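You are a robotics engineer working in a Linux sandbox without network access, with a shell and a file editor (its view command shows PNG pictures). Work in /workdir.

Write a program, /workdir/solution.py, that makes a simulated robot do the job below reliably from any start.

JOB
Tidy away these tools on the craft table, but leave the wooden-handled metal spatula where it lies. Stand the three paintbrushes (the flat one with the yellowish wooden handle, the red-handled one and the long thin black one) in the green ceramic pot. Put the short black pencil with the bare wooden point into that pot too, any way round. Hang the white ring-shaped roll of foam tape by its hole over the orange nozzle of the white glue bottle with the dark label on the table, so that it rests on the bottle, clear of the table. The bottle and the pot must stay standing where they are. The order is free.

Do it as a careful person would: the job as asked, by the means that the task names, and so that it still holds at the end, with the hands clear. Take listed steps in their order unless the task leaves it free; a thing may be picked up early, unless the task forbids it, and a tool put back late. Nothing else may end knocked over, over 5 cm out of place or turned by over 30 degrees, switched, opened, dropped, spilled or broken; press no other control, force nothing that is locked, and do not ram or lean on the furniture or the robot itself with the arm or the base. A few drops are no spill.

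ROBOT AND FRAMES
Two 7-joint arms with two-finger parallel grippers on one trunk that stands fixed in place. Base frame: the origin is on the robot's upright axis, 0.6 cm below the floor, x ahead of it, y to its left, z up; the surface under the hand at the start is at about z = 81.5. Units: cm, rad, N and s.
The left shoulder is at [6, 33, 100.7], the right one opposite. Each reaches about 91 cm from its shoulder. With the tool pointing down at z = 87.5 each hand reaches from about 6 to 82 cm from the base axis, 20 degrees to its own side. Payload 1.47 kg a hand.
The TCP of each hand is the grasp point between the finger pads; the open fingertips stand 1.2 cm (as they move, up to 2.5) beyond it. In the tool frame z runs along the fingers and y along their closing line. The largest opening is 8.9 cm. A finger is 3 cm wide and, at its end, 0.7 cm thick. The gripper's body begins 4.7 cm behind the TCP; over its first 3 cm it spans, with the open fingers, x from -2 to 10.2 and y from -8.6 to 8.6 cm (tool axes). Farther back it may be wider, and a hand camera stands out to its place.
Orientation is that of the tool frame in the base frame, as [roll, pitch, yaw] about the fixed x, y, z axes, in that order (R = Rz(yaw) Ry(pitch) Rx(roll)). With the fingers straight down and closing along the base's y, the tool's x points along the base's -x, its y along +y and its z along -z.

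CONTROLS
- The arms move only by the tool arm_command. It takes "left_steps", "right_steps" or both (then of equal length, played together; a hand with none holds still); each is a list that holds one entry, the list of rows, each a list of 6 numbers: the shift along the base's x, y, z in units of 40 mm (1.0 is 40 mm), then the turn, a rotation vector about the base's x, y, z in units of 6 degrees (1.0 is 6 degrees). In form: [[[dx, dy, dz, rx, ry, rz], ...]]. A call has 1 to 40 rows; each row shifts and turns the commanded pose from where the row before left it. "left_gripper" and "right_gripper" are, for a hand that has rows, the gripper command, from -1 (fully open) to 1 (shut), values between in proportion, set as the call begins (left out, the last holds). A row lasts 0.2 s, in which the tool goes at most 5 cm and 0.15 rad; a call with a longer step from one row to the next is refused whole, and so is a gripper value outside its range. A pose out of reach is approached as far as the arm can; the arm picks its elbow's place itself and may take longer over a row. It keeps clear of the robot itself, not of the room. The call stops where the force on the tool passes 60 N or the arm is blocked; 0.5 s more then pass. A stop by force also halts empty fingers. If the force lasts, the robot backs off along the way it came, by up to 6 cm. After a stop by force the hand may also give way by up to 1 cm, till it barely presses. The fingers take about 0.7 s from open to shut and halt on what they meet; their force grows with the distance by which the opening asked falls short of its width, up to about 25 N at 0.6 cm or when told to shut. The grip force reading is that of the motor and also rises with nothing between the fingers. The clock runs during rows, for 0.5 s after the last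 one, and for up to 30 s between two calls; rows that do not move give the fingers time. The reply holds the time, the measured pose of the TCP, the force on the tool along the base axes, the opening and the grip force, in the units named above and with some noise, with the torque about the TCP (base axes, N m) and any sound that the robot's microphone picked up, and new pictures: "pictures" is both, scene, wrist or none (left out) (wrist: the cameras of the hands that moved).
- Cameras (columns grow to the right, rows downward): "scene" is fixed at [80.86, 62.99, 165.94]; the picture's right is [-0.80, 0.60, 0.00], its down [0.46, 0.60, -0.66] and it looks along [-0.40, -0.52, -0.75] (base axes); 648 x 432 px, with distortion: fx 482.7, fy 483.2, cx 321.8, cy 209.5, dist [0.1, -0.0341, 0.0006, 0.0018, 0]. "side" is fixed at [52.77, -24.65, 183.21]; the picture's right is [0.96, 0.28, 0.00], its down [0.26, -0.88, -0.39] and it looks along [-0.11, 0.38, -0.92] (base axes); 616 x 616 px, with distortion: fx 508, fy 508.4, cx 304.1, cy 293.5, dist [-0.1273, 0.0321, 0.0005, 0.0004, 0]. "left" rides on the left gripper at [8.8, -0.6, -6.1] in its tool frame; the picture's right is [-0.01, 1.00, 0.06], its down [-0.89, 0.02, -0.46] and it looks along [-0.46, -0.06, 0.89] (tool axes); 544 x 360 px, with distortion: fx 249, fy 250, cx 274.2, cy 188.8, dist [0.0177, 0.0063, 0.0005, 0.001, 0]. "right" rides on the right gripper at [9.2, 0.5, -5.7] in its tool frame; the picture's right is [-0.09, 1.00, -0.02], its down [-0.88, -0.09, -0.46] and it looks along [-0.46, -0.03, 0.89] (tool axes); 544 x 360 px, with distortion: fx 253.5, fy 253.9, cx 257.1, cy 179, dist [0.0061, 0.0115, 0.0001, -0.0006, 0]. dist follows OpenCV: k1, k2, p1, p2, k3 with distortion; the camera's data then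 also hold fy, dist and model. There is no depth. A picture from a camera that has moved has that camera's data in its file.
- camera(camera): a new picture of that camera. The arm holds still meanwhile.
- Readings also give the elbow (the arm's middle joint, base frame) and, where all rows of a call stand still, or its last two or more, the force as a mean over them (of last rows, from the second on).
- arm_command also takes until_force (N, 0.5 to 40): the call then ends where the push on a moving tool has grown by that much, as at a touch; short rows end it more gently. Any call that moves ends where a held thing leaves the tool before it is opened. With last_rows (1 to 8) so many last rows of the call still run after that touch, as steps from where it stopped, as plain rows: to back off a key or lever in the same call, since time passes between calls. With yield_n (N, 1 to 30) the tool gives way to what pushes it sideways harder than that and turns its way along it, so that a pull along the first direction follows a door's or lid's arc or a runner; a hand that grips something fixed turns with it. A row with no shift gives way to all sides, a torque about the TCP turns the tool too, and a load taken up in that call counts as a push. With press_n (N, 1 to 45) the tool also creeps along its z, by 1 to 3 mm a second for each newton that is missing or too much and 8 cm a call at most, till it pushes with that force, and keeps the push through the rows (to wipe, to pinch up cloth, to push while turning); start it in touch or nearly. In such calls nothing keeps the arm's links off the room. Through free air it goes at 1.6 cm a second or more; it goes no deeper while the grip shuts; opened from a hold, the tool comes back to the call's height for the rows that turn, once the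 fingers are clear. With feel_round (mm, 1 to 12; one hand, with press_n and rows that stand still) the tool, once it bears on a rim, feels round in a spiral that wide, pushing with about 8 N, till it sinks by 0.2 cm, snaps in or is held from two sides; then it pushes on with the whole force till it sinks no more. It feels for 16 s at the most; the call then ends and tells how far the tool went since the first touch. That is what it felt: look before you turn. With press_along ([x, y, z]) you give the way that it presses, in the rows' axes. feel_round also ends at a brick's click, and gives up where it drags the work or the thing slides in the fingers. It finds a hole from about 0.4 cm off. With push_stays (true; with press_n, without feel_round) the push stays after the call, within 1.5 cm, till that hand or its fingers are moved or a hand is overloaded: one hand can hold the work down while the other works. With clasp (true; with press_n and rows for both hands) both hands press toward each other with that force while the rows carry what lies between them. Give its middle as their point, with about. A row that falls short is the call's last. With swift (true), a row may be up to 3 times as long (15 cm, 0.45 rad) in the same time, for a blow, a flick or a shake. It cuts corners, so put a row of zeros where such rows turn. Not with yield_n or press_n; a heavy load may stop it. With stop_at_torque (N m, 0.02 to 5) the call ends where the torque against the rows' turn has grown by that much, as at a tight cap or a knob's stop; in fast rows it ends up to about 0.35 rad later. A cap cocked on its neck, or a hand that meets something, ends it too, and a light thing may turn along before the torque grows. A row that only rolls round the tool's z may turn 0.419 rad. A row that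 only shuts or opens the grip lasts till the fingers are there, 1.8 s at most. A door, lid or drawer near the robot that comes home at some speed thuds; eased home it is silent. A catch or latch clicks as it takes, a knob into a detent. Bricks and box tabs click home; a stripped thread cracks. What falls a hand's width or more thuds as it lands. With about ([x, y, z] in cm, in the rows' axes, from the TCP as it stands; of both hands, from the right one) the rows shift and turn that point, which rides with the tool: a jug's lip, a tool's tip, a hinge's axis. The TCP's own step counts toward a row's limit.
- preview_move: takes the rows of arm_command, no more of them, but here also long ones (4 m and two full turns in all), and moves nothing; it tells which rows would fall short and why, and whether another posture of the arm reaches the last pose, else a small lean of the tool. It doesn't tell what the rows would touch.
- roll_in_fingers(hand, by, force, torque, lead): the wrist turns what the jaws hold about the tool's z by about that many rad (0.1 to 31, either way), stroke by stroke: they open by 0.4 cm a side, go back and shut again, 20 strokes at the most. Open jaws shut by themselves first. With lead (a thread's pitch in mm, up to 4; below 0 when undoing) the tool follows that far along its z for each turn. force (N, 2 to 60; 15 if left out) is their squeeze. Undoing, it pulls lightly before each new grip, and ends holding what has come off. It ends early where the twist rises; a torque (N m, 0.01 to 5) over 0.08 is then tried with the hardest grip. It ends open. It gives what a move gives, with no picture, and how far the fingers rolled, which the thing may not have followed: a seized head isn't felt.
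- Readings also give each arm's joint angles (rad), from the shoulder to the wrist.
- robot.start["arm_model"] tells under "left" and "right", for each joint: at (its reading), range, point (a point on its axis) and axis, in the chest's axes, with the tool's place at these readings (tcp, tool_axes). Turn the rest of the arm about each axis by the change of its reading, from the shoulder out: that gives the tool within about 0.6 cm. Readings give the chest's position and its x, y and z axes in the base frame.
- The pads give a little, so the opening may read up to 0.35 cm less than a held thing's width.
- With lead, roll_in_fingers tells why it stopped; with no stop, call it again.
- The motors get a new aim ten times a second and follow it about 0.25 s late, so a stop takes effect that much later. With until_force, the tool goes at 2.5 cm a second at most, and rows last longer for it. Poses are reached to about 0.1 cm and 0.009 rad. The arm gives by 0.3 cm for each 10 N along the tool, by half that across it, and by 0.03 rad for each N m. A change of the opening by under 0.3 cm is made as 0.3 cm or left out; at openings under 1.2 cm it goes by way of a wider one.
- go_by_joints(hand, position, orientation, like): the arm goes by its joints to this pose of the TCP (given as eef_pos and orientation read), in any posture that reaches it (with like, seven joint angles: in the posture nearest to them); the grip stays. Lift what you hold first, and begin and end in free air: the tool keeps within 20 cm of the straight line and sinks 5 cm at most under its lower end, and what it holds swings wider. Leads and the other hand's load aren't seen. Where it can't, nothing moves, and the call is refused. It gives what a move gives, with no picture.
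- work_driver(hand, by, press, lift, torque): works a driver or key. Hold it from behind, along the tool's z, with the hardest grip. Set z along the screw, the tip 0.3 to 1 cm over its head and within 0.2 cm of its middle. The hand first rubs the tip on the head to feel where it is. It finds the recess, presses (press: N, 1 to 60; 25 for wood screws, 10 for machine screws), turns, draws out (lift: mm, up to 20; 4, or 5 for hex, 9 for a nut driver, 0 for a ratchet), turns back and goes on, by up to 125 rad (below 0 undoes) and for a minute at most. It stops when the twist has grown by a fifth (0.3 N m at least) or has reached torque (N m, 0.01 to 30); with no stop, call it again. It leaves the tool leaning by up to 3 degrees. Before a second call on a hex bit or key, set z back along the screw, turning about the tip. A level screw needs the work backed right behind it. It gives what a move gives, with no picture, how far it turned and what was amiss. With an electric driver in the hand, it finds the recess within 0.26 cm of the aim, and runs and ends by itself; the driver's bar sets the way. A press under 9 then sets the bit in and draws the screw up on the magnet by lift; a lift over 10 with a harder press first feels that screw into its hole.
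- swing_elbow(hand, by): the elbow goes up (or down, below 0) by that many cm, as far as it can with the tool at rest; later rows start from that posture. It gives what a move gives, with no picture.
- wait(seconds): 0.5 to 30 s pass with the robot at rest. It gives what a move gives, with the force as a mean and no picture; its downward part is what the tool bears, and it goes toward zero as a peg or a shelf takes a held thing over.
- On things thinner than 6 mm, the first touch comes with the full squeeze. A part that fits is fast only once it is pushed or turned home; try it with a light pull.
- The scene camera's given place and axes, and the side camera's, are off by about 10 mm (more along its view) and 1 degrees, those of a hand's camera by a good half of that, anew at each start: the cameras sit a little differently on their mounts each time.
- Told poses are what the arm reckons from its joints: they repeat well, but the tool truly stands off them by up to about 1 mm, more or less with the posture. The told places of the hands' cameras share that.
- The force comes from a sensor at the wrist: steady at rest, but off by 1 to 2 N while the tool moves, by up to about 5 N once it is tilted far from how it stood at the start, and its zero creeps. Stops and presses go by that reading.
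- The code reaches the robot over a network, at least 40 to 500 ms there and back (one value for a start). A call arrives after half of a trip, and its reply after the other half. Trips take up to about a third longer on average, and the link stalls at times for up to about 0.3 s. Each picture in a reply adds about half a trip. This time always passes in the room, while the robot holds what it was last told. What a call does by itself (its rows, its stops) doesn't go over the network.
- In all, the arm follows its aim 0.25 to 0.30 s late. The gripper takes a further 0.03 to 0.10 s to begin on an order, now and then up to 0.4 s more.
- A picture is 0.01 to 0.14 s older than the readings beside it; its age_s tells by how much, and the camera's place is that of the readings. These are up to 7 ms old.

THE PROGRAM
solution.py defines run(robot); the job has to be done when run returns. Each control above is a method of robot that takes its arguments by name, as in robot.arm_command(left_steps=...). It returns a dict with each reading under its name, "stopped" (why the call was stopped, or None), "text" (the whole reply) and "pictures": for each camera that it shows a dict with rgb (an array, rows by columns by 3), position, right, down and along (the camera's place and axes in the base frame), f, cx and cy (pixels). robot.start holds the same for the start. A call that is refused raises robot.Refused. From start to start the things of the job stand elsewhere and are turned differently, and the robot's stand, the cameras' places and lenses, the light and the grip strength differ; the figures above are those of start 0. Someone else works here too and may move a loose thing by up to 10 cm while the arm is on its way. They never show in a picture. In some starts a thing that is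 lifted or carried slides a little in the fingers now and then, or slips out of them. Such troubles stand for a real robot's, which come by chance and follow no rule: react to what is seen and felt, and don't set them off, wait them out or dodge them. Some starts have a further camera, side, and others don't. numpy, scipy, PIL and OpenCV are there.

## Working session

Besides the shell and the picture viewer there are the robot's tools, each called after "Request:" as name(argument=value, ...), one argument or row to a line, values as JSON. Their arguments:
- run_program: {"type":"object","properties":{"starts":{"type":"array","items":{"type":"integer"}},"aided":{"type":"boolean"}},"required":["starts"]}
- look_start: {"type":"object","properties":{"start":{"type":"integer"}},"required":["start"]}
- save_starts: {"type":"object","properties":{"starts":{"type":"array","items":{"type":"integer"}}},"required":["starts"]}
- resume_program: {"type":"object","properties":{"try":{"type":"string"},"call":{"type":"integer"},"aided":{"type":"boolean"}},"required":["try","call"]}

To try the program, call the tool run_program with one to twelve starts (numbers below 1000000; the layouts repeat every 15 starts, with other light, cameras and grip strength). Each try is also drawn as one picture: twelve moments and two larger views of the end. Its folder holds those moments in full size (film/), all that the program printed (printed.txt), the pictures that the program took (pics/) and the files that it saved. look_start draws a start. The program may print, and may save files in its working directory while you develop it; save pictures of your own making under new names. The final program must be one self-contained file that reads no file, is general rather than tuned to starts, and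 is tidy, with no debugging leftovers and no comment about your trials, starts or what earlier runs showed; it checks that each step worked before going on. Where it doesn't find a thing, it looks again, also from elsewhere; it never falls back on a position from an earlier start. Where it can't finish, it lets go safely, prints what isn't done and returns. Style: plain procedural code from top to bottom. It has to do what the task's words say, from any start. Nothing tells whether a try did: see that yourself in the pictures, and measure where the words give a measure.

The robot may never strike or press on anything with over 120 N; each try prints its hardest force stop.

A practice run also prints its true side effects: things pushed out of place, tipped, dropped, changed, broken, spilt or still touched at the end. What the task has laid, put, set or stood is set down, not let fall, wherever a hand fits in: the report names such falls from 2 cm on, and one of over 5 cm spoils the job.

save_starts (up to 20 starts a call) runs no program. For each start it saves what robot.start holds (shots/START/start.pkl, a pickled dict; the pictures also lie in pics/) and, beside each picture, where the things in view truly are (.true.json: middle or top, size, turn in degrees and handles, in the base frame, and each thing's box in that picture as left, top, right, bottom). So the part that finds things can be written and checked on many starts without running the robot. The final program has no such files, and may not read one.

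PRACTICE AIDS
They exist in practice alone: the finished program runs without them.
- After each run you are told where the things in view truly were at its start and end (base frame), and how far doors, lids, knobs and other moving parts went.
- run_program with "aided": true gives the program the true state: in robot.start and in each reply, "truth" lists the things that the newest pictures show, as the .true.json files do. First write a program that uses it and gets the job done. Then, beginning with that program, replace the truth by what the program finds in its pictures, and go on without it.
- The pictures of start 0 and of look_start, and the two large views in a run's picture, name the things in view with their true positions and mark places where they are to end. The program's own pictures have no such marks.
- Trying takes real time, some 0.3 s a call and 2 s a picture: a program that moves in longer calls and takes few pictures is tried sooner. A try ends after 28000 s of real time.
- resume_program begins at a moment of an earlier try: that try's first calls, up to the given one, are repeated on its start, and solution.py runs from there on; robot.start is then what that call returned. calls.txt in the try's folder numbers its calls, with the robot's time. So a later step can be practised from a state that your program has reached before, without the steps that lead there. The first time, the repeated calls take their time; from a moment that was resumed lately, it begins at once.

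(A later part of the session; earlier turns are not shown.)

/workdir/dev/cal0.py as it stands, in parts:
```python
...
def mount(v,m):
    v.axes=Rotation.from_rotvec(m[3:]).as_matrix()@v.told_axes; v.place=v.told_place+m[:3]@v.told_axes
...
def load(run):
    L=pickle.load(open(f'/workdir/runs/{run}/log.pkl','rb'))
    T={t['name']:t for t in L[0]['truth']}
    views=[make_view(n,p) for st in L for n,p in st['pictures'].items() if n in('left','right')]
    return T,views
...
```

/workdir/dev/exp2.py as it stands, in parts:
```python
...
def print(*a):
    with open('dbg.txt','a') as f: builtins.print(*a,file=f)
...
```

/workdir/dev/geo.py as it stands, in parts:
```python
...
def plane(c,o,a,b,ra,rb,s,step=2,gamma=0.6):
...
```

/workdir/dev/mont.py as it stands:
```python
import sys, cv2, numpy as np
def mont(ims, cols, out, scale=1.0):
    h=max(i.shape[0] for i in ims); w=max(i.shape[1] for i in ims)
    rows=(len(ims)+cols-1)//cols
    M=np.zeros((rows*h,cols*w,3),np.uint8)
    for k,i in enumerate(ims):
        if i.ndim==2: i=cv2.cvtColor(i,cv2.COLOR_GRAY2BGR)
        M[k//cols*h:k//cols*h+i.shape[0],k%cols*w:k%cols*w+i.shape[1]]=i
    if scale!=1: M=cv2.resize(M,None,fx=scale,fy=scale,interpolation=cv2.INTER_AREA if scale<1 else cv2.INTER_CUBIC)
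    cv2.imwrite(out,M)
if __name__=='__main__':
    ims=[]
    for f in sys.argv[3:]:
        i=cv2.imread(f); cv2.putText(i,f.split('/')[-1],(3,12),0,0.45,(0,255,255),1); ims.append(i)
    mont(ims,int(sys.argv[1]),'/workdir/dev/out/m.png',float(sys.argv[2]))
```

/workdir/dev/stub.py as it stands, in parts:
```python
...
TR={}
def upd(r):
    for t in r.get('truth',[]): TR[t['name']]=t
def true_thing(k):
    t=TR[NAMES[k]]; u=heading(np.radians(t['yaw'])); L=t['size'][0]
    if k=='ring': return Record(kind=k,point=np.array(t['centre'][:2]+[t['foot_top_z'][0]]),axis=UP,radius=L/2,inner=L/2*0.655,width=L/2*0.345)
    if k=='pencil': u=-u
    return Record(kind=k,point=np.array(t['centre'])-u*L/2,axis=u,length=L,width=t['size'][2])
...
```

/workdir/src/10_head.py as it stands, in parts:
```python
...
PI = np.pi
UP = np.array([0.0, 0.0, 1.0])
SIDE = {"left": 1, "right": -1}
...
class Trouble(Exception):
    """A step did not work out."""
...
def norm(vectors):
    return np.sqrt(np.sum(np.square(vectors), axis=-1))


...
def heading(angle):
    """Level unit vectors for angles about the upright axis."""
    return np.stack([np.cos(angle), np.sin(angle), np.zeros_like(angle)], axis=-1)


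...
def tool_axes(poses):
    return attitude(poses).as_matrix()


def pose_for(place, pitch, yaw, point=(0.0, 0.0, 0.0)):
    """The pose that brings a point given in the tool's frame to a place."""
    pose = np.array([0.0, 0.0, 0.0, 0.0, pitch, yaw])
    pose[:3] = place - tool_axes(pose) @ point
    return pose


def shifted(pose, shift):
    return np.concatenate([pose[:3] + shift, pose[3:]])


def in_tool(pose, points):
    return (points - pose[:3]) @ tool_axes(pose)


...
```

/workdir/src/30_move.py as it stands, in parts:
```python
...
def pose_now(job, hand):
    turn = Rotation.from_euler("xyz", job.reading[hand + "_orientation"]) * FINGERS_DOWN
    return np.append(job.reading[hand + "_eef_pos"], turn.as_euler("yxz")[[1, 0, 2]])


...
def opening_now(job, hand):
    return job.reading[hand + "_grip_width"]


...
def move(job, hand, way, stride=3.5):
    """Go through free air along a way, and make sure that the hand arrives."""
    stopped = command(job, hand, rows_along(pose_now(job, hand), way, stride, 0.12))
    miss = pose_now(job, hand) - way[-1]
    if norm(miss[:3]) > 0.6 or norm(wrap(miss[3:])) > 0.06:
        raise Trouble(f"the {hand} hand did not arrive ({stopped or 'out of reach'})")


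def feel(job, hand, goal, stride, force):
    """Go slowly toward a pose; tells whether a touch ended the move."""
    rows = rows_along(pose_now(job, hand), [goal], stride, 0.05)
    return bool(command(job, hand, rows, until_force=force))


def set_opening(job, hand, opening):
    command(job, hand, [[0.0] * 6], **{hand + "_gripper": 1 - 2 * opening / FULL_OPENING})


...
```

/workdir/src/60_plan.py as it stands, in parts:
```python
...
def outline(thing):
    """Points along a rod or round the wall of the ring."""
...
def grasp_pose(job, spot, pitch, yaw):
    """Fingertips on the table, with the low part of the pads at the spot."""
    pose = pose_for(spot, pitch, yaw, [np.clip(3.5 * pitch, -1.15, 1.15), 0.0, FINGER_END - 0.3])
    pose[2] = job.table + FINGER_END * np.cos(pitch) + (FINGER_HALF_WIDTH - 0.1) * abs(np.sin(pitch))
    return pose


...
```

View /workdir/dev/out/m.png

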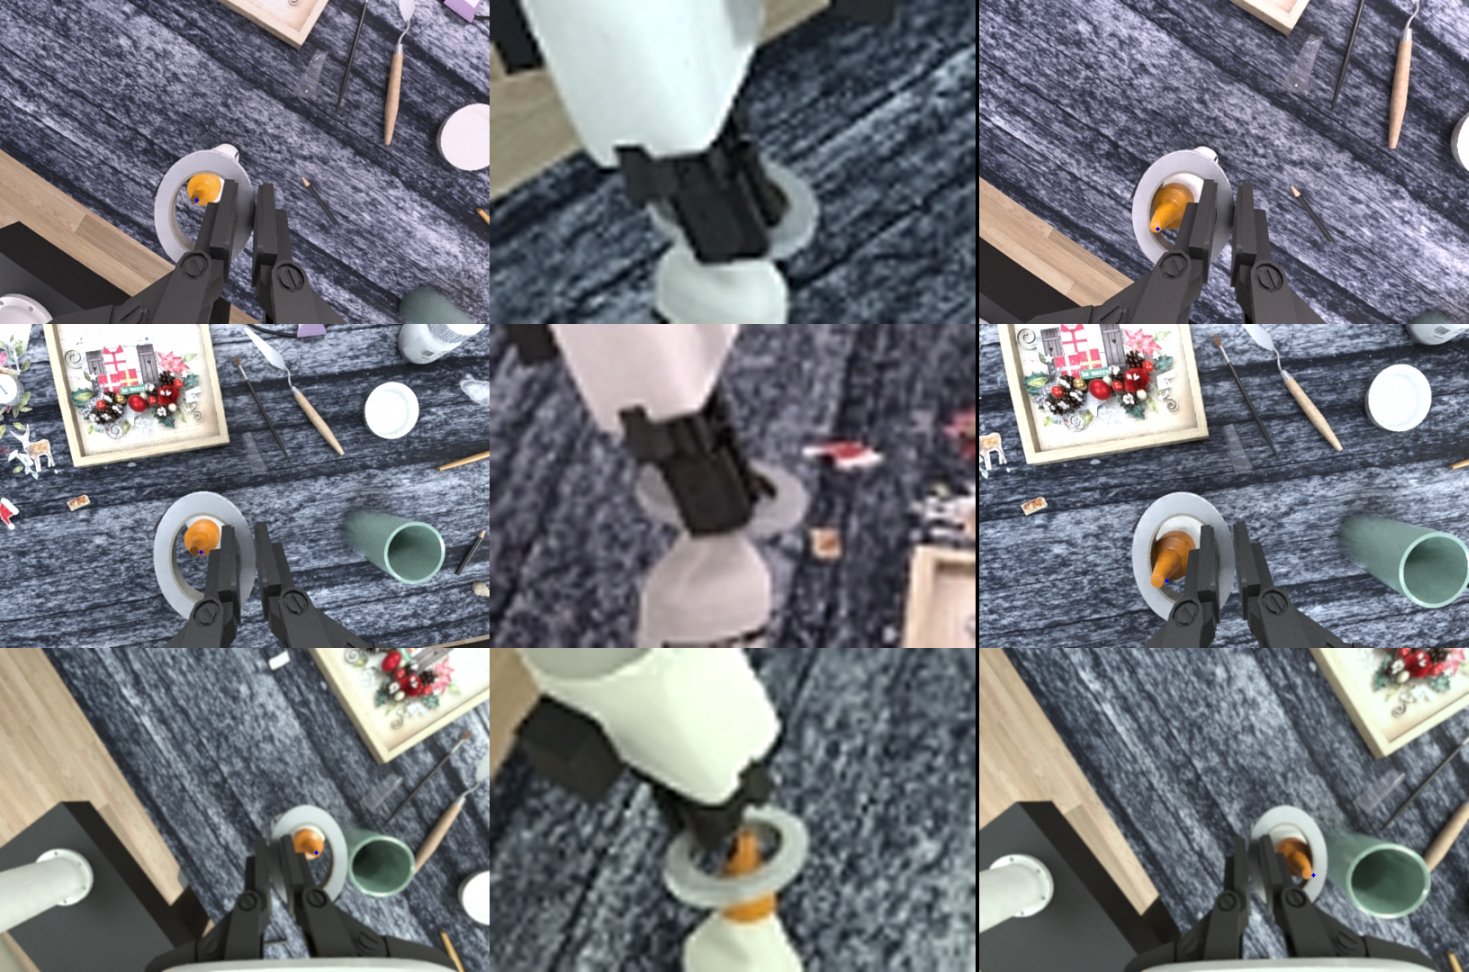

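```bash
cd /workdir/dev && python - <<'E'
import pickle,cv2,numpy as np
from scipy.spatial.transform import Rotation as R
np.set_printoptions(precision=2,suppress=True)
for s in (111,112,113,114,115,102):
    L=pickle.load(open(f'/workdir/runs/010_start{s}/log.pkl','rb'))
    e=[e for e in L if e['tag'].startswith('ring in')][-1]; h=e['tag'].split()[-1]
    o=[e for e in L if e['tag'].startswith('ring over')][-1]['reading']
    r=e['reading']; b=e['all']['glue bottle']; g=e['all']['foam tape roll']
    Y=R.from_euler('z',r[h+'_orientation'][2]).as_matrix(); tip=np.array(b['centre'][:2]+[b['foot_top_z'][1]])
    print(s,'ring-tip',(g['centre']-tip)@Y,'tcp-tip',(r[h+'_eef_pos']-tip)@Y,g['size'],b['size'],'byaw',round(b['yaw']-np.degrees(r[h+'_orientation'][2])),'F',(np.array(r[h+'_wrist_force'])-o[h+'_wrist_force'])@Y,'M',(np.array(r[h+'_moment'])-o[h+'_moment'])@Y*100)
print(b,g)
print(r['text'][:900])
E
```

```text
111 ring-tip [ 0.2  -0.46 -1.8 ] tcp-tip [ 0.05 -3.3   0.58] [7.1, 7.1, 0.8] [5.8, 3.7, 15.5] byaw -197 F [-0.25 -0.43  0.3 ] M [ 6.56 -2.65  3.  ]
112 ring-tip [ 0.29  0.3  -1.9 ] tcp-tip [0.09 3.26 0.55] [7.4, 7.4, 0.8] [6.1, 3.9, 16.1] byaw -102 F [ 0.2  -0.46  0.8 ] M [-5.33  0.77 -1.  ]
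113 ring-tip [ 0.3 -0.4 -1.9] tcp-tip [ 0.06 -3.61  0.44] [8.0, 8.0, 0.9] [6.6, 4.2, 17.6] byaw -143 F [ 0.2  0.1 -0.1] M [1.99 4.   2.  ]
114 ring-tip [ 0.3   0.29 -1.9 ] tcp-tip [0.01 3.36 0.65] [7.6, 7.6, 0.9] [6.3, 4.0, 16.7] byaw -91 F [ 0.03 -0.45 -0.1 ] M [-5.83  0.09 -1.  ]
115 ring-tip [ 0.3 -0.5 -1.8] tcp-tip [ 0.12 -3.44  0.61] [7.4, 7.4, 0.8] [6.1, 3.9, 16.3] byaw 178 F [0.1 0.1 0. ] M [1.01 2.   0.  ]
102 ring-tip [ 0.2  0.4 -1.8] tcp-tip [0.01 3.28 0.73] [7.1, 7.1, 0.8] [5.9, 3.7, 15.6] byaw 74 F [ 0.3 -0.6  0.5] M [-2.  2.  0.]
{'name': 'glue bottle', 'centre': [62.7, 19.6, 82.0], 'size': [5.9, 3.7, 15.6], 'yaw': 74.0, 'tilt': 0, 'foot_top_z': [74.1, 89.8]} {'name': 'foam tape roll', 'centre': [62.9, 20.0, 88.0], 'size': [7.1, 7.1, 0.8], 'yaw': -98.0, 'tilt': 1, 'foot_top_z': [87.5, 88.5]}
t: 73.4
left_eef_pos: [62.72, 22.88, 90.53]
left_orientation: [-3.139, -0.468, -0.002]
left_wrist_force: [0.0, -0.5, 0.6]
left_moment: [-0.03, 0.01, -0.01]
left_grip_width: 1.04
left_gripper_force: 27.8
left_joint angles: [0.056, 0.187, 0.122, 2.182, -0.316, 0.328, 0.447]
left_elbow: [16.51, 31.81, 128.51]
right_eef_pos: [32.0, -48.03, 109.12]
right_orientation: [-3.142, -0.237, -0.398]
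right_wrist_force: [-0.3, 0.0, -0.2]
right_moment: [0.01, -0.04, 0.01]
right_grip_width: 8.87
right_gripper_force: 0.2
right_joint angles: [-0.543, -0.81, -0.005, 2.414, 0.033, 1.304, -0.154]
right_elbow: [-9.11, -23.89, 124.7]
left joints allow a turn about the tool's z of: [4.014, -3.665]
chest position: [0.02, 0.0, 100.7]
chest axes: [[1.0, 0.0, 0.0], [0.0, 1.0, 0.0], [0.0, 0.0, 1.0]]
stopped in row 11 (left hand): the force on the tool changed by as much as was asked; the commanded pose now lies on th
```

```bash
cd /workdir && sed -n 38,52p runs/010_start111/calls.txt; cat > dev/exp3.py <<'E'
def run(robot):
    job=Record(robot=robot,reading=robot.wait(seconds=0.5)); hand='left'
    over=pose_now(job,hand); yaw=over[5]
    X,Y=heading(yaw),heading(yaw+PI/2)
    for dx,dy in [(-0.2,0),(-0.2,0.15),(-0.2,0.3),(-0.2,0.45),(-0.2,0.6),(-0.2,0.8),(-0.6,0.3),(0.2,0.3),(-0.9,0.3),(0.5,0.3)]:
        p=shifted(over,dx*X+dy*Y); move(job,hand,[p])
        hit=feel(job,hand,shifted(p,-8*UP),0.2,1.5)
        r=job.reading
        print(dx,dy,hit,(pose_now(job,hand)-p)[:3].round(2),r[hand+'_wrist_force'],(np.array([X,Y,UP])@r[hand+'_moment']*100).round(),opening_now(job,hand))
        move(job,hand,[p])
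E
cat src/10_head.py src/20_arm.py src/30_move.py dev/exp3.py > solution.py
```

```text
38 58.1 s camera
39 59.6 s arm_command
40 62.2 s arm_command
41 62.3 s camera
42 62.4 s camera
43 63.5 s arm_command
44 63.6 s camera
45 65.3 s arm_command
46 65.5 s camera
47 65.6 s camera
48 68.1 s arm_command
49 68.3 s camera
50 68.4 s camera
51 68.6 s camera
52 71.5 s arm_command
```

Request:
resume_program(
  try="010_start111",
  call=50,
  aided=true,
)

```text
start 111: the program ran to its end; ended at 143 s after 31 calls; force stops 0; side effects: foam tape is still touched; picture: runs/011_start111/film.png
truly, at the start (base frame, cm): paste spatula middle [73.2, 10.5, 74.1], turned -146.0 degrees; flat paintbrush middle [62.6, -20.0, 73.8], turned -96.0 degrees; brush pot middle [48.0, -15.3, 77.9], turned 118.0 degrees; soft dusting brush middle [35.6, -16.3, 73.9], turned 60.0 degrees; fine paintbrush middle [70.8, 15.8, 73.7], turned 23.0 degrees; black pencil middle [52.3, 7.0, 73.7], turned 72.0 degrees; foam tape roll middle [40.1, 7.2, 73.8], turned 90.0 degrees; glue bottle middle [48.7, 20.7, 81.2], turned -167.0 degrees
truly, at the end (base frame, cm): paste spatula middle [73.2, 10.5, 74.1], turned -146.0 degrees; flat paintbrush middle [62.6, -20.0, 73.8], turned -96.0 degrees; brush pot middle [48.0, -15.3, 77.9], turned 118.0 degrees; soft dusting brush middle [35.6, -16.3, 73.9], turned 60.0 degrees; fine paintbrush middle [70.8, 15.8, 73.7], turned 23.0 degrees; black pencil middle [52.3, 7.0, 73.7], turned 72.0 degrees; foam tape roll middle [49.4, 20.8, 91.6], turned 115.0 degrees; glue bottle middle [48.8, 20.7, 81.2], turned -167.0 degrees; clear wrapper middle [64.9, 17.7, 74.0], its own corners [[61.8, 18.5, 73.4], [62.5, 15.7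, 73.8], [67.6, 18.5, 73.4], [67.2, 19.3, 75.1]], 73% lying open; small sorting dish middle [69.4, -2.3, 74.6], turned -46.0 degrees; Christmas frame middle [76.1, 32.1, 74.8], turned -86.0 degrees; fox card middle [63.9, 48.2, 73.5], turned -66.0 degrees; paper deer cutout middle [68.5, 47.2, 73.5], turned 24.0 degrees; frosted paper sprig middle [66.3, 49.0, 73.4], turned 46.0 degrees; paper leaf middle [70.5, 46.9, 73.4], turned 106.0 degrees; snow paint jar lid middle [78.4, -7.8, 79.3], turned -130.0 degrees
-0.2 0 True [-0.03 -0.04 -4.23] [0.3, -0.2, 1.0] [4. 8. 3.] 1.12
-0.2 0.15 True [ 0.07  0.1  -4.24] [0.7, -0.4, 0.5] [10. 10.  6.] 1.12
-0.2 0.3 True [ 0.04  0.08 -4.26] [0.9, -0.1, 0.6] [ 8. 16.  4.] 1.12
-0.2 0.45 True [-0.    0.06 -4.3 ] [0.9, -0.6, 0.8] [13. 13.  7.] 1.12
-0.2 0.6 True [ 0.02 -0.04 -4.32] [0.8, -0.3, 0.0] [10.  9.  6.] 1.12
-0.2 0.8 True [ 0.01 -0.04 -5.41] [0.5, -0.5, 0.7] [12.  2.  5.] 1.12
-0.6 0.3 True [ 0.05  0.02 -4.27] [0.3, -0.5, 0.3] [7. 3. 5.] 1.08
0.2 0.3 True [ 0.07  0.   -4.37] [0.6, 0.1, 0.3] [ 3. 12.  1.] 1.12
-0.9 0.3 True [ 0.08  0.03 -4.38] [0.4, -0.1, 0.2] [4. 8. 4.] 1.08
0.5 0.3 True [ 0.07 -0.05 -4.49] [0.4, 0.0, -0.1] [4. 6. 2.] 1.12
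```

```bash
cd /workdir && cat > dev/exp3.py <<'E'
def run(robot):
    job=Record(robot=robot,reading=robot.wait(seconds=0.5)); hand='left'
    tip=np.array([48.7,20.7,88.95])
    p=pose_now(job,hand); move(job,hand,[shifted(p,(100-p[2])*UP)])
    set_opening(job,hand,0)
    for yaw in np.radians([13,13+45,13+90]):
      for d in (-3.8,-3.3,-2.8,-2.3,-1.8,0,1.8,2.3,2.8,3.3):
        p=pose_for(tip+d*heading(yaw+PI/2)+UP,0,yaw,[0,0,2.5]); move(job,hand,[p])
        hit=feel(job,hand,shifted(p,-6*UP),0.2,1.5)
        r=job.reading
        print(round(yaw,2),d,hit,(pose_now(job,hand)-p)[2].round(2)+1)
        move(job,hand,[p])
E
cat src/10_head.py src/20_arm.py src/30_move.py dev/exp3.py > solution.py
```

```text
(no output)
```

Request:
resume_program(
  try="010_start111",
  call=38,
)

```text
start 111: the program ran to its end; ended at 284 s after 93 calls; force stops 0; side effects: none; picture: runs/012_start111/film.png
truly, at the start (base frame, cm): paste spatula middle [73.2, 10.5, 74.1], turned -146.0 degrees; flat paintbrush middle [62.6, -20.0, 73.8], turned -96.0 degrees; brush pot middle [48.0, -15.3, 77.9], turned 118.0 degrees; soft dusting brush middle [35.6, -16.3, 73.9], turned 60.0 degrees; fine paintbrush middle [70.8, 15.8, 73.7], turned 23.0 degrees; black pencil middle [52.3, 7.0, 73.7], turned 72.0 degrees; foam tape roll middle [40.1, 7.2, 73.8], turned 90.0 degrees; glue bottle middle [48.7, 20.7, 81.2], turned -167.0 degrees
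truly, at the end (base frame, cm): paste spatula middle [73.2, 10.5, 74.1], turned -146.0 degrees; flat paintbrush middle [62.6, -20.0, 73.8], turned -96.0 degrees; brush pot middle [48.0, -15.3, 77.9], turned 118.0 degrees; soft dusting brush middle [35.6, -16.3, 73.9], turned 60.0 degrees; fine paintbrush middle [70.8, 15.8, 73.7], turned 23.0 degrees; black pencil middle [52.3, 7.0, 73.7], turned 72.0 degrees; foam tape roll middle [40.1, 7.2, 73.8], turned 90.0 degrees; glue bottle middle [48.6, 20.9, 81.2], turned -167.0 degrees; clear wrapper middle [64.9, 17.7, 74.0], its own corners [[61.8, 18.5, 73.4], [62.5, 15.7, 73.8], [67.6, 18.5, 73.4], [67.2, 19.3, 75.1]], 73% lying open; small sorting dish middle [69.4, -2.3, 74.6], turned -46.0 degrees; Christmas frame middle [76.1, 32.1, 74.8], turned -86.0 degrees; fox card middle [63.9, 48.2, 73.5], turned -66.0 degrees; paper deer cutout middle [68.5, 47.2, 73.5], turned 24.0 degrees; frosted paper sprig middle [66.3, 49.0, 73.4], turned 46.0 degrees; paper leaf middle [70.5, 46.9, 73.4], turned 106.0 degrees; paper leaf middle [71.3, 49.0, 73.5], turned -129.0 degrees
0.23 -3.8 False -5.02
0.23 -3.3 False -4.82
0.23 -2.8 False -4.93
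0.23 -2.3 True -3.1399999999999997
0.23 -1.8 True -3.13
0.23 0 True -0.1100000000000001
0.23 1.8 True -0.8899999999999999
0.23 2.3 True -3.12
0.23 2.8 False -4.94
0.23 3.3 False -4.9
1.01 -3.8 False -5.01
1.01 -3.3 False -5.22
1.01 -2.8 False -5.26
1.01 -2.3 True -3.1399999999999997
1.01 -1.8 True -3.1399999999999997
1.01 0 True -0.1200000000000001
1.01 1.8 True -0.8899999999999999
1.01 2.3 True -3.1100000000000003
1.01 2.8 True -3.1100000000000003
1.01 3.3 False -5.02
1.8 -3.8 False -5.09
1.8 -3.3 False -5.09
1.8 -2.8 False -5.22
1.8 -2.3 True -3.13
1.8 -1.8 True -3.13
1.8 0 True -0.1100000000000001
1.8 1.8 True -0.8999999999999999
1.8 2.3 True -3.12
1.8 2.8 True -3.1500000000000004
1.8 3.3 False -4.95
```

```bash
cd /workdir && cat > dev/exp3.py <<'E'
def fend(w): return np.sqrt(5.5**2-(w/2-0.9)**2)-3.0
def run(robot):
    job=Record(robot=robot,reading=robot.wait(seconds=0.5)); hand='left'
    upd(robot.camera(camera='scene')); upd(robot.camera(camera=hand))
    job.table=73.42; yaw=pose_now(job,hand)[5]
    tip=np.array([48.7,20.7,88.95])
    for mode,pitch,ask in [('wall',-0.47,1.3),('wall',0,1.6),('wall',0,0),('out',0,6.8),('out',0,6.4),('out',-0.3,6.5)]:
        upd(robot.camera(camera=hand))
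        ring=true_thing('ring'); op=2.9 if mode=='wall' else 7.9
        off=(ring.radius+ring.inner)/2-0.15 if mode=='wall' else 0
        g=grasp_pose(job,ring.point-off*heading(yaw+PI/2),pitch,yaw)
        g=shifted(g,(2.5-fend(ask))*tool_axes(g)[:,2]+0.1*UP)
        set_opening(job,hand,op); move(job,hand,[shifted(g,4*UP),shifted(g,1*UP)]); hit=feel(job,hand,g,0.2,3)
        set_opening(job,hand,ask); print(mode,pitch,ask,hit,opening_now(job,hand),job.reading[hand+'_gripper_force'],job.reading[hand+'_wrist_force'])
        try:
            move(job,hand,[shifted(g,19*UP)]); upd(robot.camera(camera=hand)); print('  ',opening_now(job,hand),job.reading[hand+'_gripper_force'],TR['foam tape roll'])
            o=pose_for(tip+2*UP-(0.2 if mode=='wall' else 0)*heading(yaw+PI/2),pitch,yaw,in_tool(g,ring.point))
            move(job,hand,[o]); hit=feel(job,hand,shifted(o,-8.5*UP),0.25,2); print('   in',hit,(pose_now(job,hand)-o)[2]+2,(np.array([heading(yaw),heading(yaw+PI/2),UP])@job.reading[hand+'_moment']*100).round()); upd(robot.camera(camera=hand)); print('  ',TR['foam tape roll'])
            move(job,hand,[o,shifted(g,19*UP),shifted(g,UP)]); feel(job,hand,g,0.2,3)
        except Trouble as e: print(e)
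        set_opening(job,hand,op); move(job,hand,[shifted(g,5*UP)])
E
cat src/10_head.py src/20_arm.py src/30_move.py src/60_plan.py dev/stub.py dev/exp3.py > solution.py
```

```text
(no output)
```

Request:
resume_program(
  try="010_start111",
  call=38,
  aided=true,
)

```text
start 111: the program ran to its end; ended at 203 s after 87 calls; force stops 0; side effects: none; picture: runs/013_start111/film.png
truly, at the start (base frame, cm): paste spatula middle [73.2, 10.5, 74.1], turned -146.0 degrees; flat paintbrush middle [62.6, -20.0, 73.8], turned -96.0 degrees; brush pot middle [48.0, -15.3, 77.9], turned 118.0 degrees; soft dusting brush middle [35.6, -16.3, 73.9], turned 60.0 degrees; fine paintbrush middle [70.8, 15.8, 73.7], turned 23.0 degrees; black pencil middle [52.3, 7.0, 73.7], turned 72.0 degrees; foam tape roll middle [40.1, 7.2, 73.8], turned 90.0 degrees; glue bottle middle [48.7, 20.7, 81.2], turned -167.0 degrees
truly, at the end (base frame, cm): paste spatula middle [73.2, 10.5, 74.1], turned -146.0 degrees; flat paintbrush middle [62.6, -20.0, 73.8], turned -96.0 degrees; brush pot middle [48.0, -15.3, 77.9], turned 118.0 degrees; soft dusting brush middle [35.6, -16.3, 73.9], turned 60.0 degrees; fine paintbrush middle [70.8, 15.8, 73.7], turned 23.0 degrees; black pencil middle [52.3, 7.0, 73.7], turned 72.0 degrees; foam tape roll middle [40.2, 7.1, 73.8], turned 89.0 degrees; glue bottle middle [48.7, 20.6, 81.2], turned -167.0 degrees; clear wrapper middle [64.9, 17.7, 74.0], its own corners [[61.8, 18.5, 73.4], [62.5, 15.7, 73.8], [67.6, 18.5, 73.4], [67.2, 19.3, 75.1]], 73% lying open; small sorting dish middle [69.4, -2.3, 74.6], turned -46.0 degrees; snow paint jar lid middle [78.4, -7.8, 79.3], turned -130.0 degrees;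 snow paint jar middle [78.4, -7.8, 76.3], turned -130.0 degrees; Christmas frame middle [76.1, 32.1, 74.8], turned -86.0 degrees; sponge middle [71.9, -24.0, 74.9]
wall -0.47 1.3 False 1.41 2.2 [0.0, -0.3, 0.6]
   1.37 1.5 {'name': 'foam tape roll', 'centre': [40.2, 7.3, 92.9], 'size': [7.1, 7.1, 0.8], 'yaw': 87.0, 'tilt': 0, 'foot_top_z': [92.5, 93.3]}
   in True -3.567893171806716 [ 7. 10.  3.]
   {'name': 'foam tape roll', 'centre': [49.0, 20.4, 85.8], 'size': [7.1, 7.1, 0.8], 'yaw': 87.0, 'tilt': 0, 'foot_top_z': [85.4, 86.2]}
wall 0 1.6 False 1.81 5.1 [0.7, -0.3, 0.2]
   1.77 5.2 {'name': 'foam tape roll', 'centre': [40.3, 7.1, 92.8], 'size': [7.1, 7.1, 0.8], 'yaw': 88.0, 'tilt': 0, 'foot_top_z': [92.4, 93.2]}
   in True -3.1590908339470047 [ 8. 11.  0.]
   {'name': 'foam tape roll', 'centre': [48.8, 20.3, 86.2], 'size': [7.1, 7.1, 0.8], 'yaw': 88.0, 'tilt': 0, 'foot_top_z': [85.8, 86.7]}
wall 0 0 False 1.6 22.6 [0.6, -0.1, 0.5]
   1.56 22.5 {'name': 'foam tape roll', 'centre': [40.2, 6.9, 92.9], 'size': [7.1, 7.1, 0.8], 'yaw': 89.0, 'tilt': 0, 'foot_top_z': [92.5, 93.3]}
   in True -2.3458639865002056 [7. 9. 0.]
   {'name': 'foam tape roll', 'centre': [48.8, 20.2, 87.1], 'size': [7.1, 7.1, 0.8], 'yaw': 89.0, 'tilt': 1, 'foot_top_z': [86.6, 87.5]}
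out 0 6.8 False 6.92 1.7 [0.1, -0.2, 1.3]
   6.84 1.6 {'name': 'foam tape roll', 'centre': [40.3, 7.0, 92.8], 'size': [7.1, 7.1, 0.8], 'yaw': 89.0, 'tilt': 0, 'foot_top_z': [92.4, 93.2]}
   in True -6.028979485566353 [ 5.  5. -1.]
   {'name': 'foam tape roll', 'centre': [48.8, 20.5, 83.4], 'size': [7.1, 7.1, 0.8], 'yaw': 89.0, 'tilt': 2, 'foot_top_z': [82.9, 83.9]}
out 0 6.4 False 6.76 0.1 [-0.1, -0.3, -0.6]
   6.55 4.6 {'name': 'foam tape roll', 'centre': [40.4, 6.9, 92.7], 'size': [7.1, 7.1, 0.8], 'yaw': 89.0, 'tilt': 0, 'foot_top_z': [92.3, 93.1]}
   in True -5.875998398718721 [-0.  6.  0.]
   {'name': 'foam tape roll', 'centre': [48.8, 20.7, 83.5], 'size': [7.1, 7.1, 0.8], 'yaw': 89.0, 'tilt': 1, 'foot_top_z': [83.1, 83.9]}
out -0.3 6.5 False 6.59 4.1 [0.3, -0.4, 3.7]
   6.59 3.7 {'name': 'foam tape roll', 'centre': [40.2, 7.0, 92.6], 'size': [7.1, 7.1, 0.8], 'yaw': 89.0, 'tilt': 0, 'foot_top_z': [92.2, 93.0]}
   in True -5.918297019267726 [7. 5. 3.]
   {'name': 'foam tape roll', 'centre': [48.7, 20.6, 83.4], 'size': [7.1, 7.1, 0.8], 'yaw': 89.0, 'tilt': 1, 'foot_top_z': [83.0, 83.9]}
```

```bash
cd /workdir && sed "s/'name': 'foam tape roll', //" runs/013_start111/dbg.txt; F=$(ls runs/013_start111/pics/*left.png | tail -18 | awk 'NR%3!=1'); python dev/mont.py 4 0.65 $F
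```

```text
sed: can't read runs/013_start111/dbg.txt: No such file or directory
```

View /workdir/dev/out/m.png

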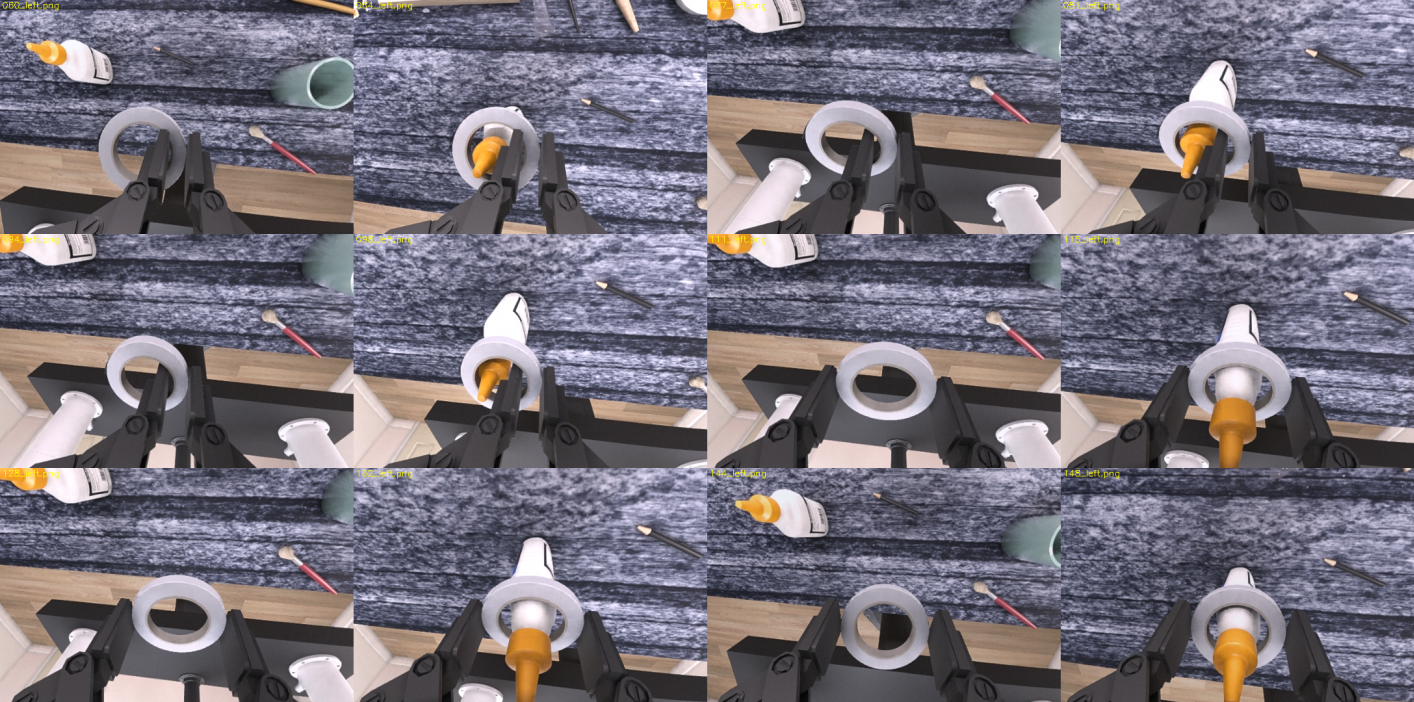

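```bash
cd /workdir
cat > src/40_see.py <<'E'
# ---------------------------------------------------------------- cameras

def mounted(view, mount):
    """Correct a view's place and axes by how its camera truly sits (shift and turn)."""
    view.axes = Rotation.from_rotvec(mount[3:]).as_matrix() @ view.told_axes
    view.place = view.told_place + mount[:3] @ view.told_axes
    return view


def make_view(hand, picture, mount):
    lens = np.array([[picture["f"], 0.0, picture["cx"]],
                     [0.0, picture.get("fy", picture["f"]), picture["cy"]], [0.0, 0.0, 1.0]])
    view = Record(hand=hand, rgb=picture["rgb"], lens=lens, marks=None,
                  distortion=np.array(picture.get("dist", np.zeros(5)), dtype=float),
                  told_place=np.array(picture["position"]),
                  told_axes=np.array([picture["right"], picture["down"], picture["along"]]))
    return mounted(view, mount)


def project(view, points):
    seen = ((points - view.place) @ view.axes.T).astype(np.float32)
    x, y = (np.clip(seen[..., axis] / np.maximum(seen[..., 2], 1e-3), -2, 2) for axis in (0, 1))
    k1, k2, p1, p2, k3 = view.distortion.tolist()
    square = x * x + y * y
    grow = 1 + square * (k1 + square * (k2 + square * k3)) + 2 * (p1 * y + p2 * x)
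    bent = np.stack([x * grow + p2 * square, y * grow + p1 * square], axis=-1)
    return (bent * view.lens.diagonal()[:2] + view.lens[:2, 2]).astype(np.float32)


def sight_lines(view, pixels):
    """Directions of pixels in the camera's own axes."""
    flat = cv2.undistortPoints(np.float64(pixels).reshape(-1, 1, 2), view.lens, view.distortion)
    return np.insert(flat.reshape(-1, 2), 2, 1.0, axis=1)


def on_level(view, lines, height):
    """Where sight lines meet a level plane."""
    lines = lines @ view.axes
    return view.place + lines * ((height - view.place[2]) / np.minimum(lines[:, 2], -1e-3))[:, None]


def sample(view, image, points, outside=0.0):
    """Values of an image of this view at a 2-D array of points."""
    return cv2.remap(image, project(view, points), None, cv2.INTER_LINEAR, borderValue=[outside] * 3)


def shared_marks(views):
    """For each pair of views that overlap, their sight lines to the same marks."""
    finder = cv2.SIFT_create(900, contrastThreshold=0.02, enable_precise_upscale=True)
    seen = []
    for view in views:
        marks, looks = finder.detectAndCompute(cv2.cvtColor(view.rgb, cv2.COLOR_RGB2GRAY), None)
        if len(marks) > 20:
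            seen.append((view, sight_lines(view, [mark.pt for mark in marks]), looks))
    shared = []
    for (one, lines, looks), (other, other_lines, other_looks) in itertools.combinations(seen, 2):
        pairs = np.array([(best.queryIdx, best.trainIdx)
                          for best, second in cv2.BFMatcher().knnMatch(looks, other_looks, 2)
                          if best.distance < 0.75 * second.distance])
        if len(pairs) >= 10:
            shared.append((one, lines[pairs[:, 0]], other, other_lines[pairs[:, 1]]))
    return shared


def calibrate(job, views):
    """Find the table's height and the cameras' mounts from the grain of the table top."""
    def gaps(pair, height):
        return (on_level(*pair[:2], height) - on_level(*pair[2:], height))[:, :2]

    def errors(guess):
        job.table, job.mounts = guess[0], {"left": guess[1:7], "right": guess[7:]}
        for view in views:
            mounted(view, job.mounts[view.hand])
        return np.concatenate([gaps(pair, job.table).ravel() / 0.08 for pair in level]
                              + [guess[1:] / np.tile([0.5, 0.5, 0.5, 0.01, 0.01, 0.01], 2)])

    shared = shared_marks(views)
    height = max(job.table + np.arange(-30.0, 15.0, 0.5),
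                 key=lambda z: sum(np.sum(norm(gaps(pair, z)) < 1.0) for pair in shared))
    level = [(pair[0], pair[1][near], pair[2], pair[3][near]) for pair in shared
             for near in [norm(gaps(pair, height)) < 4.0] if near.sum() >= 10]
    if not level:
        raise Trouble("the table top was not recognised")
    guess = np.append(height, np.zeros(12))
    for loss in ("soft_l1", "cauchy"):
        guess = least_squares(errors, guess, loss=loss).x
    errors(guess)


E
cat > dev/lib.py <<'E'
import glob,pickle,os,sys,time
sys.path.insert(0,'/workdir/dev')
for f in sorted(glob.glob('/workdir/src/*.py')): exec(compile(open(f).read(),f,'exec'))
from mont import mont
np.set_printoptions(precision=2,suppress=True,linewidth=160)
NAMES={'flat':'flat paintbrush','red':'soft dusting brush','fine':'fine paintbrush','pencil':'black pencil','ring':'foam tape roll'}
RUNS=[f.split('/')[-2] for f in sorted(glob.glob('/workdir/runs/0*/log.pkl')) if '007'<=f.split('/')[-2][:3]]
def true_thing(TR,k):
    t=TR[NAMES[k]]; u=heading(np.radians(t['yaw'])); L=t['size'][0]
    if k=='ring': return Record(kind=k,point=np.array(t['centre'][:2]+[t['foot_top_z'][0]]),axis=UP,radius=L/2,inner=L/2*0.655,width=L/2*0.345)
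    if k=='pencil': u=-u
    return Record(kind=k,point=np.array(t['centre'])-u*L/2,axis=u,length=L,width=t['size'][2])
def load(run):
    L=pickle.load(open(f'/workdir/runs/{run}/log.pkl','rb'))
    TR={}; views=[]
    for e in L:
        TR={**TR,**{t['name']:t for t in e['truth'] or []}}
        for n,p in e['pictures'].items():
            if n in SIDE and e['tag']!='start':
                v=make_view(n,p,np.zeros(6)); v.tag=e['tag']; v.truth=TR; v.reading=e['reading']; views.append(v)
                j=Record(reading=e['reading']); v.pose=pose_now(j,n); v.opening=opening_now(j,n)
    st=L[0]['reading']
    job=Record(table=min(st[h+'_eef_pos'][2] for h in SIDE)-32,reading=st,true_table=TR['brush pot']['foot_top_z'][0])
    c=f'/workdir/dev/out/cal_{run}.pkl'
    if not os.path.exists(c):
        g=job.table; t=time.time(); calibrate(job,[v for v in views if v.tag=='survey']); print(run,round(g,1),round(job.table,2),job.true_table,round(time.time()-t,1),len([v for v in views if v.tag=='survey']))
        pickle.dump((job.table,job.mounts),open(c,'wb'))
    job.table,job.mounts=pickle.load(open(c,'rb'))
    for v in views: mounted(v,job.mounts[v.hand])
    job.survey=[v for v in views if v.tag=='survey']
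    return job,views
E
cd dev && python -c "
from lib import *
for r in RUNS: load(r)
"
```

```text
007_start0 82.2 81.46 81.5 2.3 14
008_start10 71.4 73.01 73.0 2.2 14
008_start4 73.4 75.0 75.0 2.4 14
008_start6 74.7 73.45 73.4 2.6 14
008_start7 74.9 74.11 74.1 2.5 14
008_start8 85.0 81.93 81.8 2.4 14
008_start9 80.8 80.33 80.3 2.4 14
009_start101 83.8 82.82 82.8 2.6 14
009_start102 74.6 74.25 74.1 2.4 14
009_start103 77.7 73.9 73.9 2.4 14
009_start104 71.7 72.7 72.6 2.2 14
009_start105 88.1 81.47 81.5 2.3 14
009_start106 87.7 84.12 84.2 2.4 14
009_start107 74.2 71.82 71.7 2.1 14
009_start108 84.8 85.2 85.1 2.2 14
009_start109 75.1 75.07 75.0 2.2 14
009_start110 79.7 79.98 80.0 2.5 14
010_start102 74.6 74.24 74.1 2.3 14
010_start111 76.5 73.44 73.4 2.3 14
010_start112 73.0 74.07 74.1 2.3 14
010_start113 87.6 81.81 81.8 2.4 14
010_start114 86.5 80.35 80.3 2.3 14
010_start115 73.8 73.04 73.0 2.2 14
```

```bash
cd /workdir/dev && cat > v1.py <<'E'
from lib import *
def normal(v):
    logs=np.log(v.rgb.astype(np.float32)+8)
    px=cv2.blur(logs,(5,5))[:260:4,::4].reshape(-1,3); blue=px[:,2]-px[:,0]
    lo,hi=np.percentile(blue,[65,92])
    return logs-np.median(px[(blue>lo)&(blue<hi)],0)
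if __name__=='__main__':
  rows={k:[] for k in ('pencil','fine','flat','red')}
  for r in RUNS:
    if r=='010_start102': continue
    job,views=load(r)
    for k in rows:
        t=true_thing(job.survey[-1].truth,k); mid=t.point+t.axis*t.length/2
        def cost(v):
            u=project(v,outline(t)); ok=(u[:,0]>5).all()&(u[:,0]<539).all()&(u[:,1]>5).all()&(u[:,1]<260).all()
            return norm(v.place-mid)+100*(not ok)
        v=min(job.survey,key=cost)
        a,b=np.meshgrid(np.linspace(-.1,1.1,130 if k=='pencil' else 250)*t.length,np.linspace(-1.7,1.7,38))
        P=t.point+a[...,None]*t.axis+b[...,None]*np.cross(UP,t.axis)
        rows[k].append(sample(v,normal(v),P))
  N=np.hstack([np.vstack(x) for x in rows.values()]); np.save('out/N.npy',N)
  cv2.imwrite('out/m.png',cv2.resize(np.clip(np.exp(N)*78-8,0,255).astype(np.uint8)[...,::-1],None,fx=1.4,fy=1.4,interpolation=cv2.INTER_CUBIC))
E
python v1.py
```

```text
(no output)
```

View /workdir/dev/out/m.png

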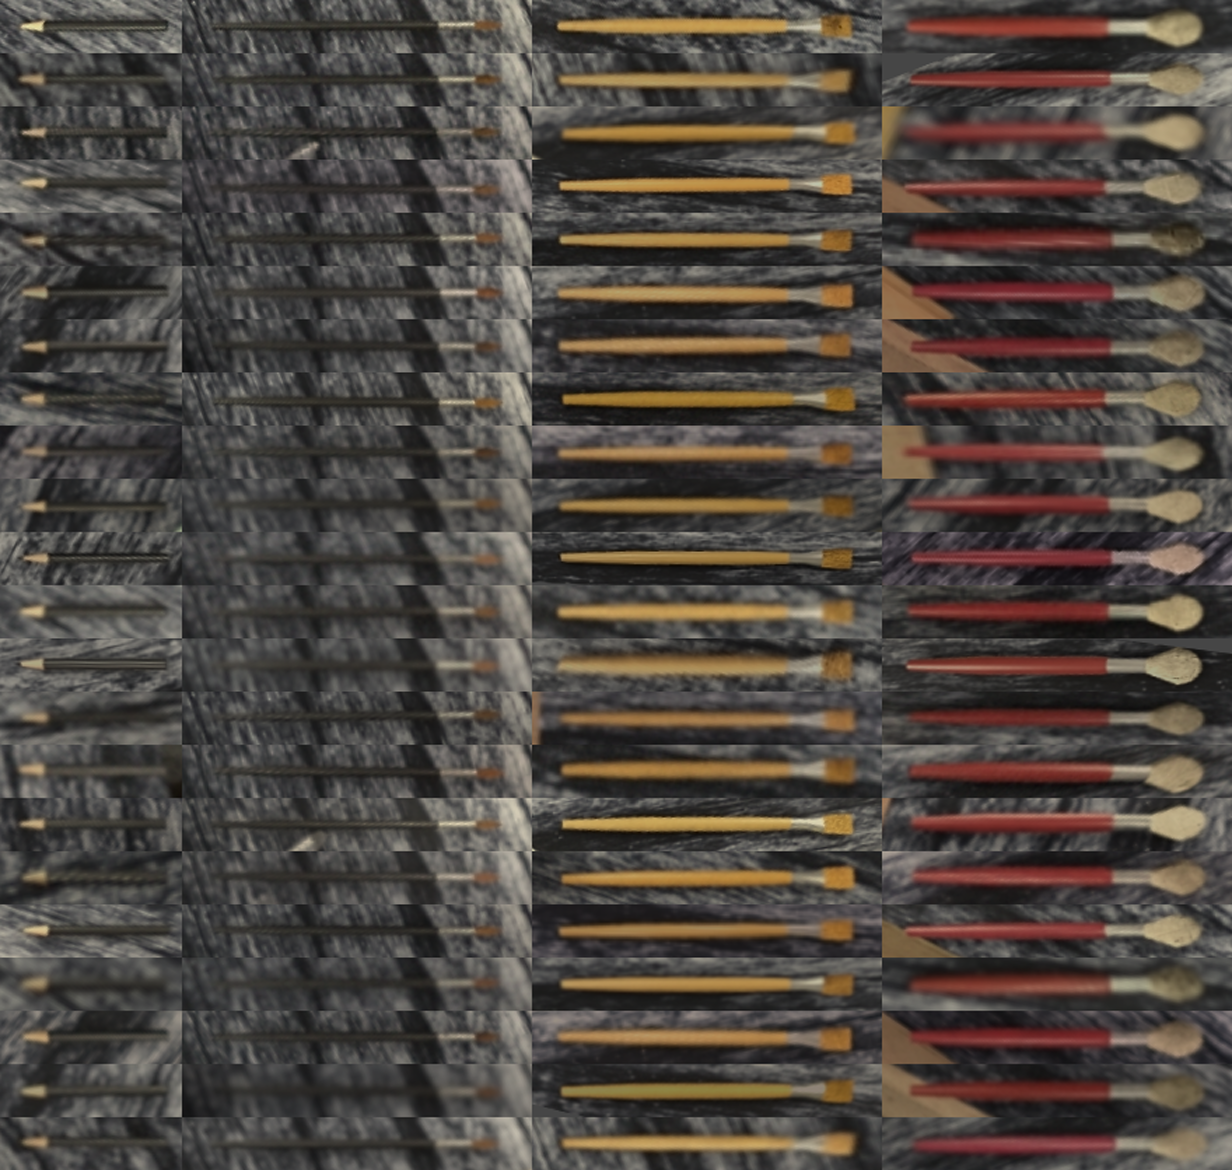

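```bash
cd /workdir/dev && cat > v2.py <<'E'
from lib import *
from v1 import normal
S={};R=[]
def f(N): return np.array([N.mean(-1),N[...,0]-N[...,1],N[...,1]-N[...,2]]).reshape(3,-1)
parts={'pencil':[(.08,.15),(.25,.95)],'fine':[(.2,.7),(.79,.88),(.92,.97)],'flat':[(.2,.7),(.8,.88),(.92,.98)],'red':[(.2,.6),(.7,.8),(.86,.97)]}
crops=[]
for r in RUNS:
    job,views=load(r); T=job.survey[-1].truth
    tall=T['glue bottle']['size'][2]
    R.append([tall]+[T[n]['size'][0]/tall*17 for n in NAMES.values()]+[T['brush pot']['size'][0]/tall*17,T['brush pot']['size'][2]/tall*17,T['paste spatula']['size'][0]/tall*17])
    for v in job.survey: v.N=normal(v)
    def add(key,P):
        for v in job.survey:
            u=project(v,P); 
            if (u[:,0]>5).all()&(u[:,0]<539).all()&(u[:,1]>5).all()&(u[:,1]<230).all() and norm(v.place-P[0])<44:
                S.setdefault(key,[]).append(np.median(f(sample(v,v.N,P[None])),1))
    for k,pp in parts.items():
        t=true_thing(T,k)
        for a,b in pp: add((k,a),t.point+np.linspace(a,b,9)[:,None]*t.length*t.axis)
    add('ring',outline(true_thing(T,'ring'))+0.4*UP)
    p=T['brush pot']; top=np.array(p['centre'][:2]+[p['foot_top_z'][1]]); c=heading(np.arange(20)*PI/10)*p['size'][0]/2
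    add('rim',top+c*0.94); add('inside',top+c*0.7)
    b=T['glue bottle']; add('cap',np.array([b['centre'][:2]+[b['foot_top_z'][1]-0.19*tall]]))
    s=T['paste spatula']
for k,x in S.items(): x=np.array(x); print(k,len(x),*[np.percentile(x[:,i],[3,15,50,85,97]) for i in range(3)])
R=np.array(R); print(R.min(0),R.mean(0),R.max(0),sep='\n')
E
python v2.py
```

```text
('pencil', 0.08) 79 [0.42 0.55 0.67 0.78 0.87] [0.04 0.1  0.13 0.16 0.18] [0.19 0.21 0.25 0.28 0.3 ]
('pencil', 0.25) 65 [-0.45 -0.34 -0.15  0.04  0.18] [0.02 0.03 0.04 0.06 0.07] [0.07 0.08 0.11 0.12 0.13]
('fine', 0.2) 84 [-0.52 -0.39 -0.26 -0.05  0.09] [0.03 0.04 0.05 0.06 0.07] [0.06 0.08 0.09 0.11 0.13]
('fine', 0.79) 75 [0.22 0.39 0.6  0.76 0.9 ] [0.03 0.04 0.06 0.07 0.09] [0.08 0.1  0.12 0.14 0.15]
('fine', 0.92) 69 [-0.25 -0.16  0.07  0.23  0.36] [0.2  0.24 0.29 0.33 0.39] [0.21 0.26 0.34 0.39 0.46]
('flat', 0.2) 68 [0.34 0.41 0.51 0.64 0.77] [0.13 0.2  0.24 0.27 0.29] [0.39 0.44 0.55 0.65 0.72]
('flat', 0.8) 66 [0.32 0.4  0.6  0.77 0.87] [0.03 0.05 0.06 0.09 0.12] [0.08 0.1  0.13 0.17 0.19]
('flat', 0.92) 72 [-0.32 -0.16  0.16  0.32  0.5 ] [0.25 0.3  0.35 0.38 0.42] [0.54 0.63 0.72 0.83 0.97]
('red', 0.2) 52 [-0.14 -0.08  0.08  0.23  0.32] [0.48 0.6  0.7  0.81 0.88] [-0.06  0.02  0.08  0.14  0.17]
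('red', 0.7) 73 [0.39 0.5  0.65 0.75 0.81] [-0.05  0.03  0.05  0.07  0.1 ] [0.09 0.11 0.14 0.16 0.18]
('red', 0.86) 80 [0.22 0.38 0.59 0.72 0.84] [0.07 0.09 0.11 0.12 0.14] [0.2  0.23 0.26 0.28 0.31]
ring 85 [0.72 0.77 0.85 0.92 1.  ] [-0.02  0.02  0.03  0.07  0.1 ] [0.06 0.1  0.13 0.16 0.18]
rim 104 [0.54 0.63 0.7  0.78 0.86] [-0.1  -0.09 -0.08 -0.06 -0.02] [0.12 0.16 0.17 0.19 0.2 ]
inside 111 [-0.24 -0.12  0.08  0.2   0.31] [-0.19 -0.18 -0.16 -0.15 -0.14] [0.18 0.2  0.22 0.24 0.26]
cap 90 [-0.25 -0.05  0.37  0.55  0.62] [0.12 0.21 0.37 0.5  0.56] [0.64 0.76 1.07 1.61 2.31]
[15.   18.67 16.69 17.73  8.96  7.72  7.09  9.39 23.01]
[16.51 19.4  17.33 18.38  9.28  7.77  7.35  9.7  25.49]
[18.4  20.06 17.91 19.04  9.63  7.82  7.59  9.98 28.11]
```

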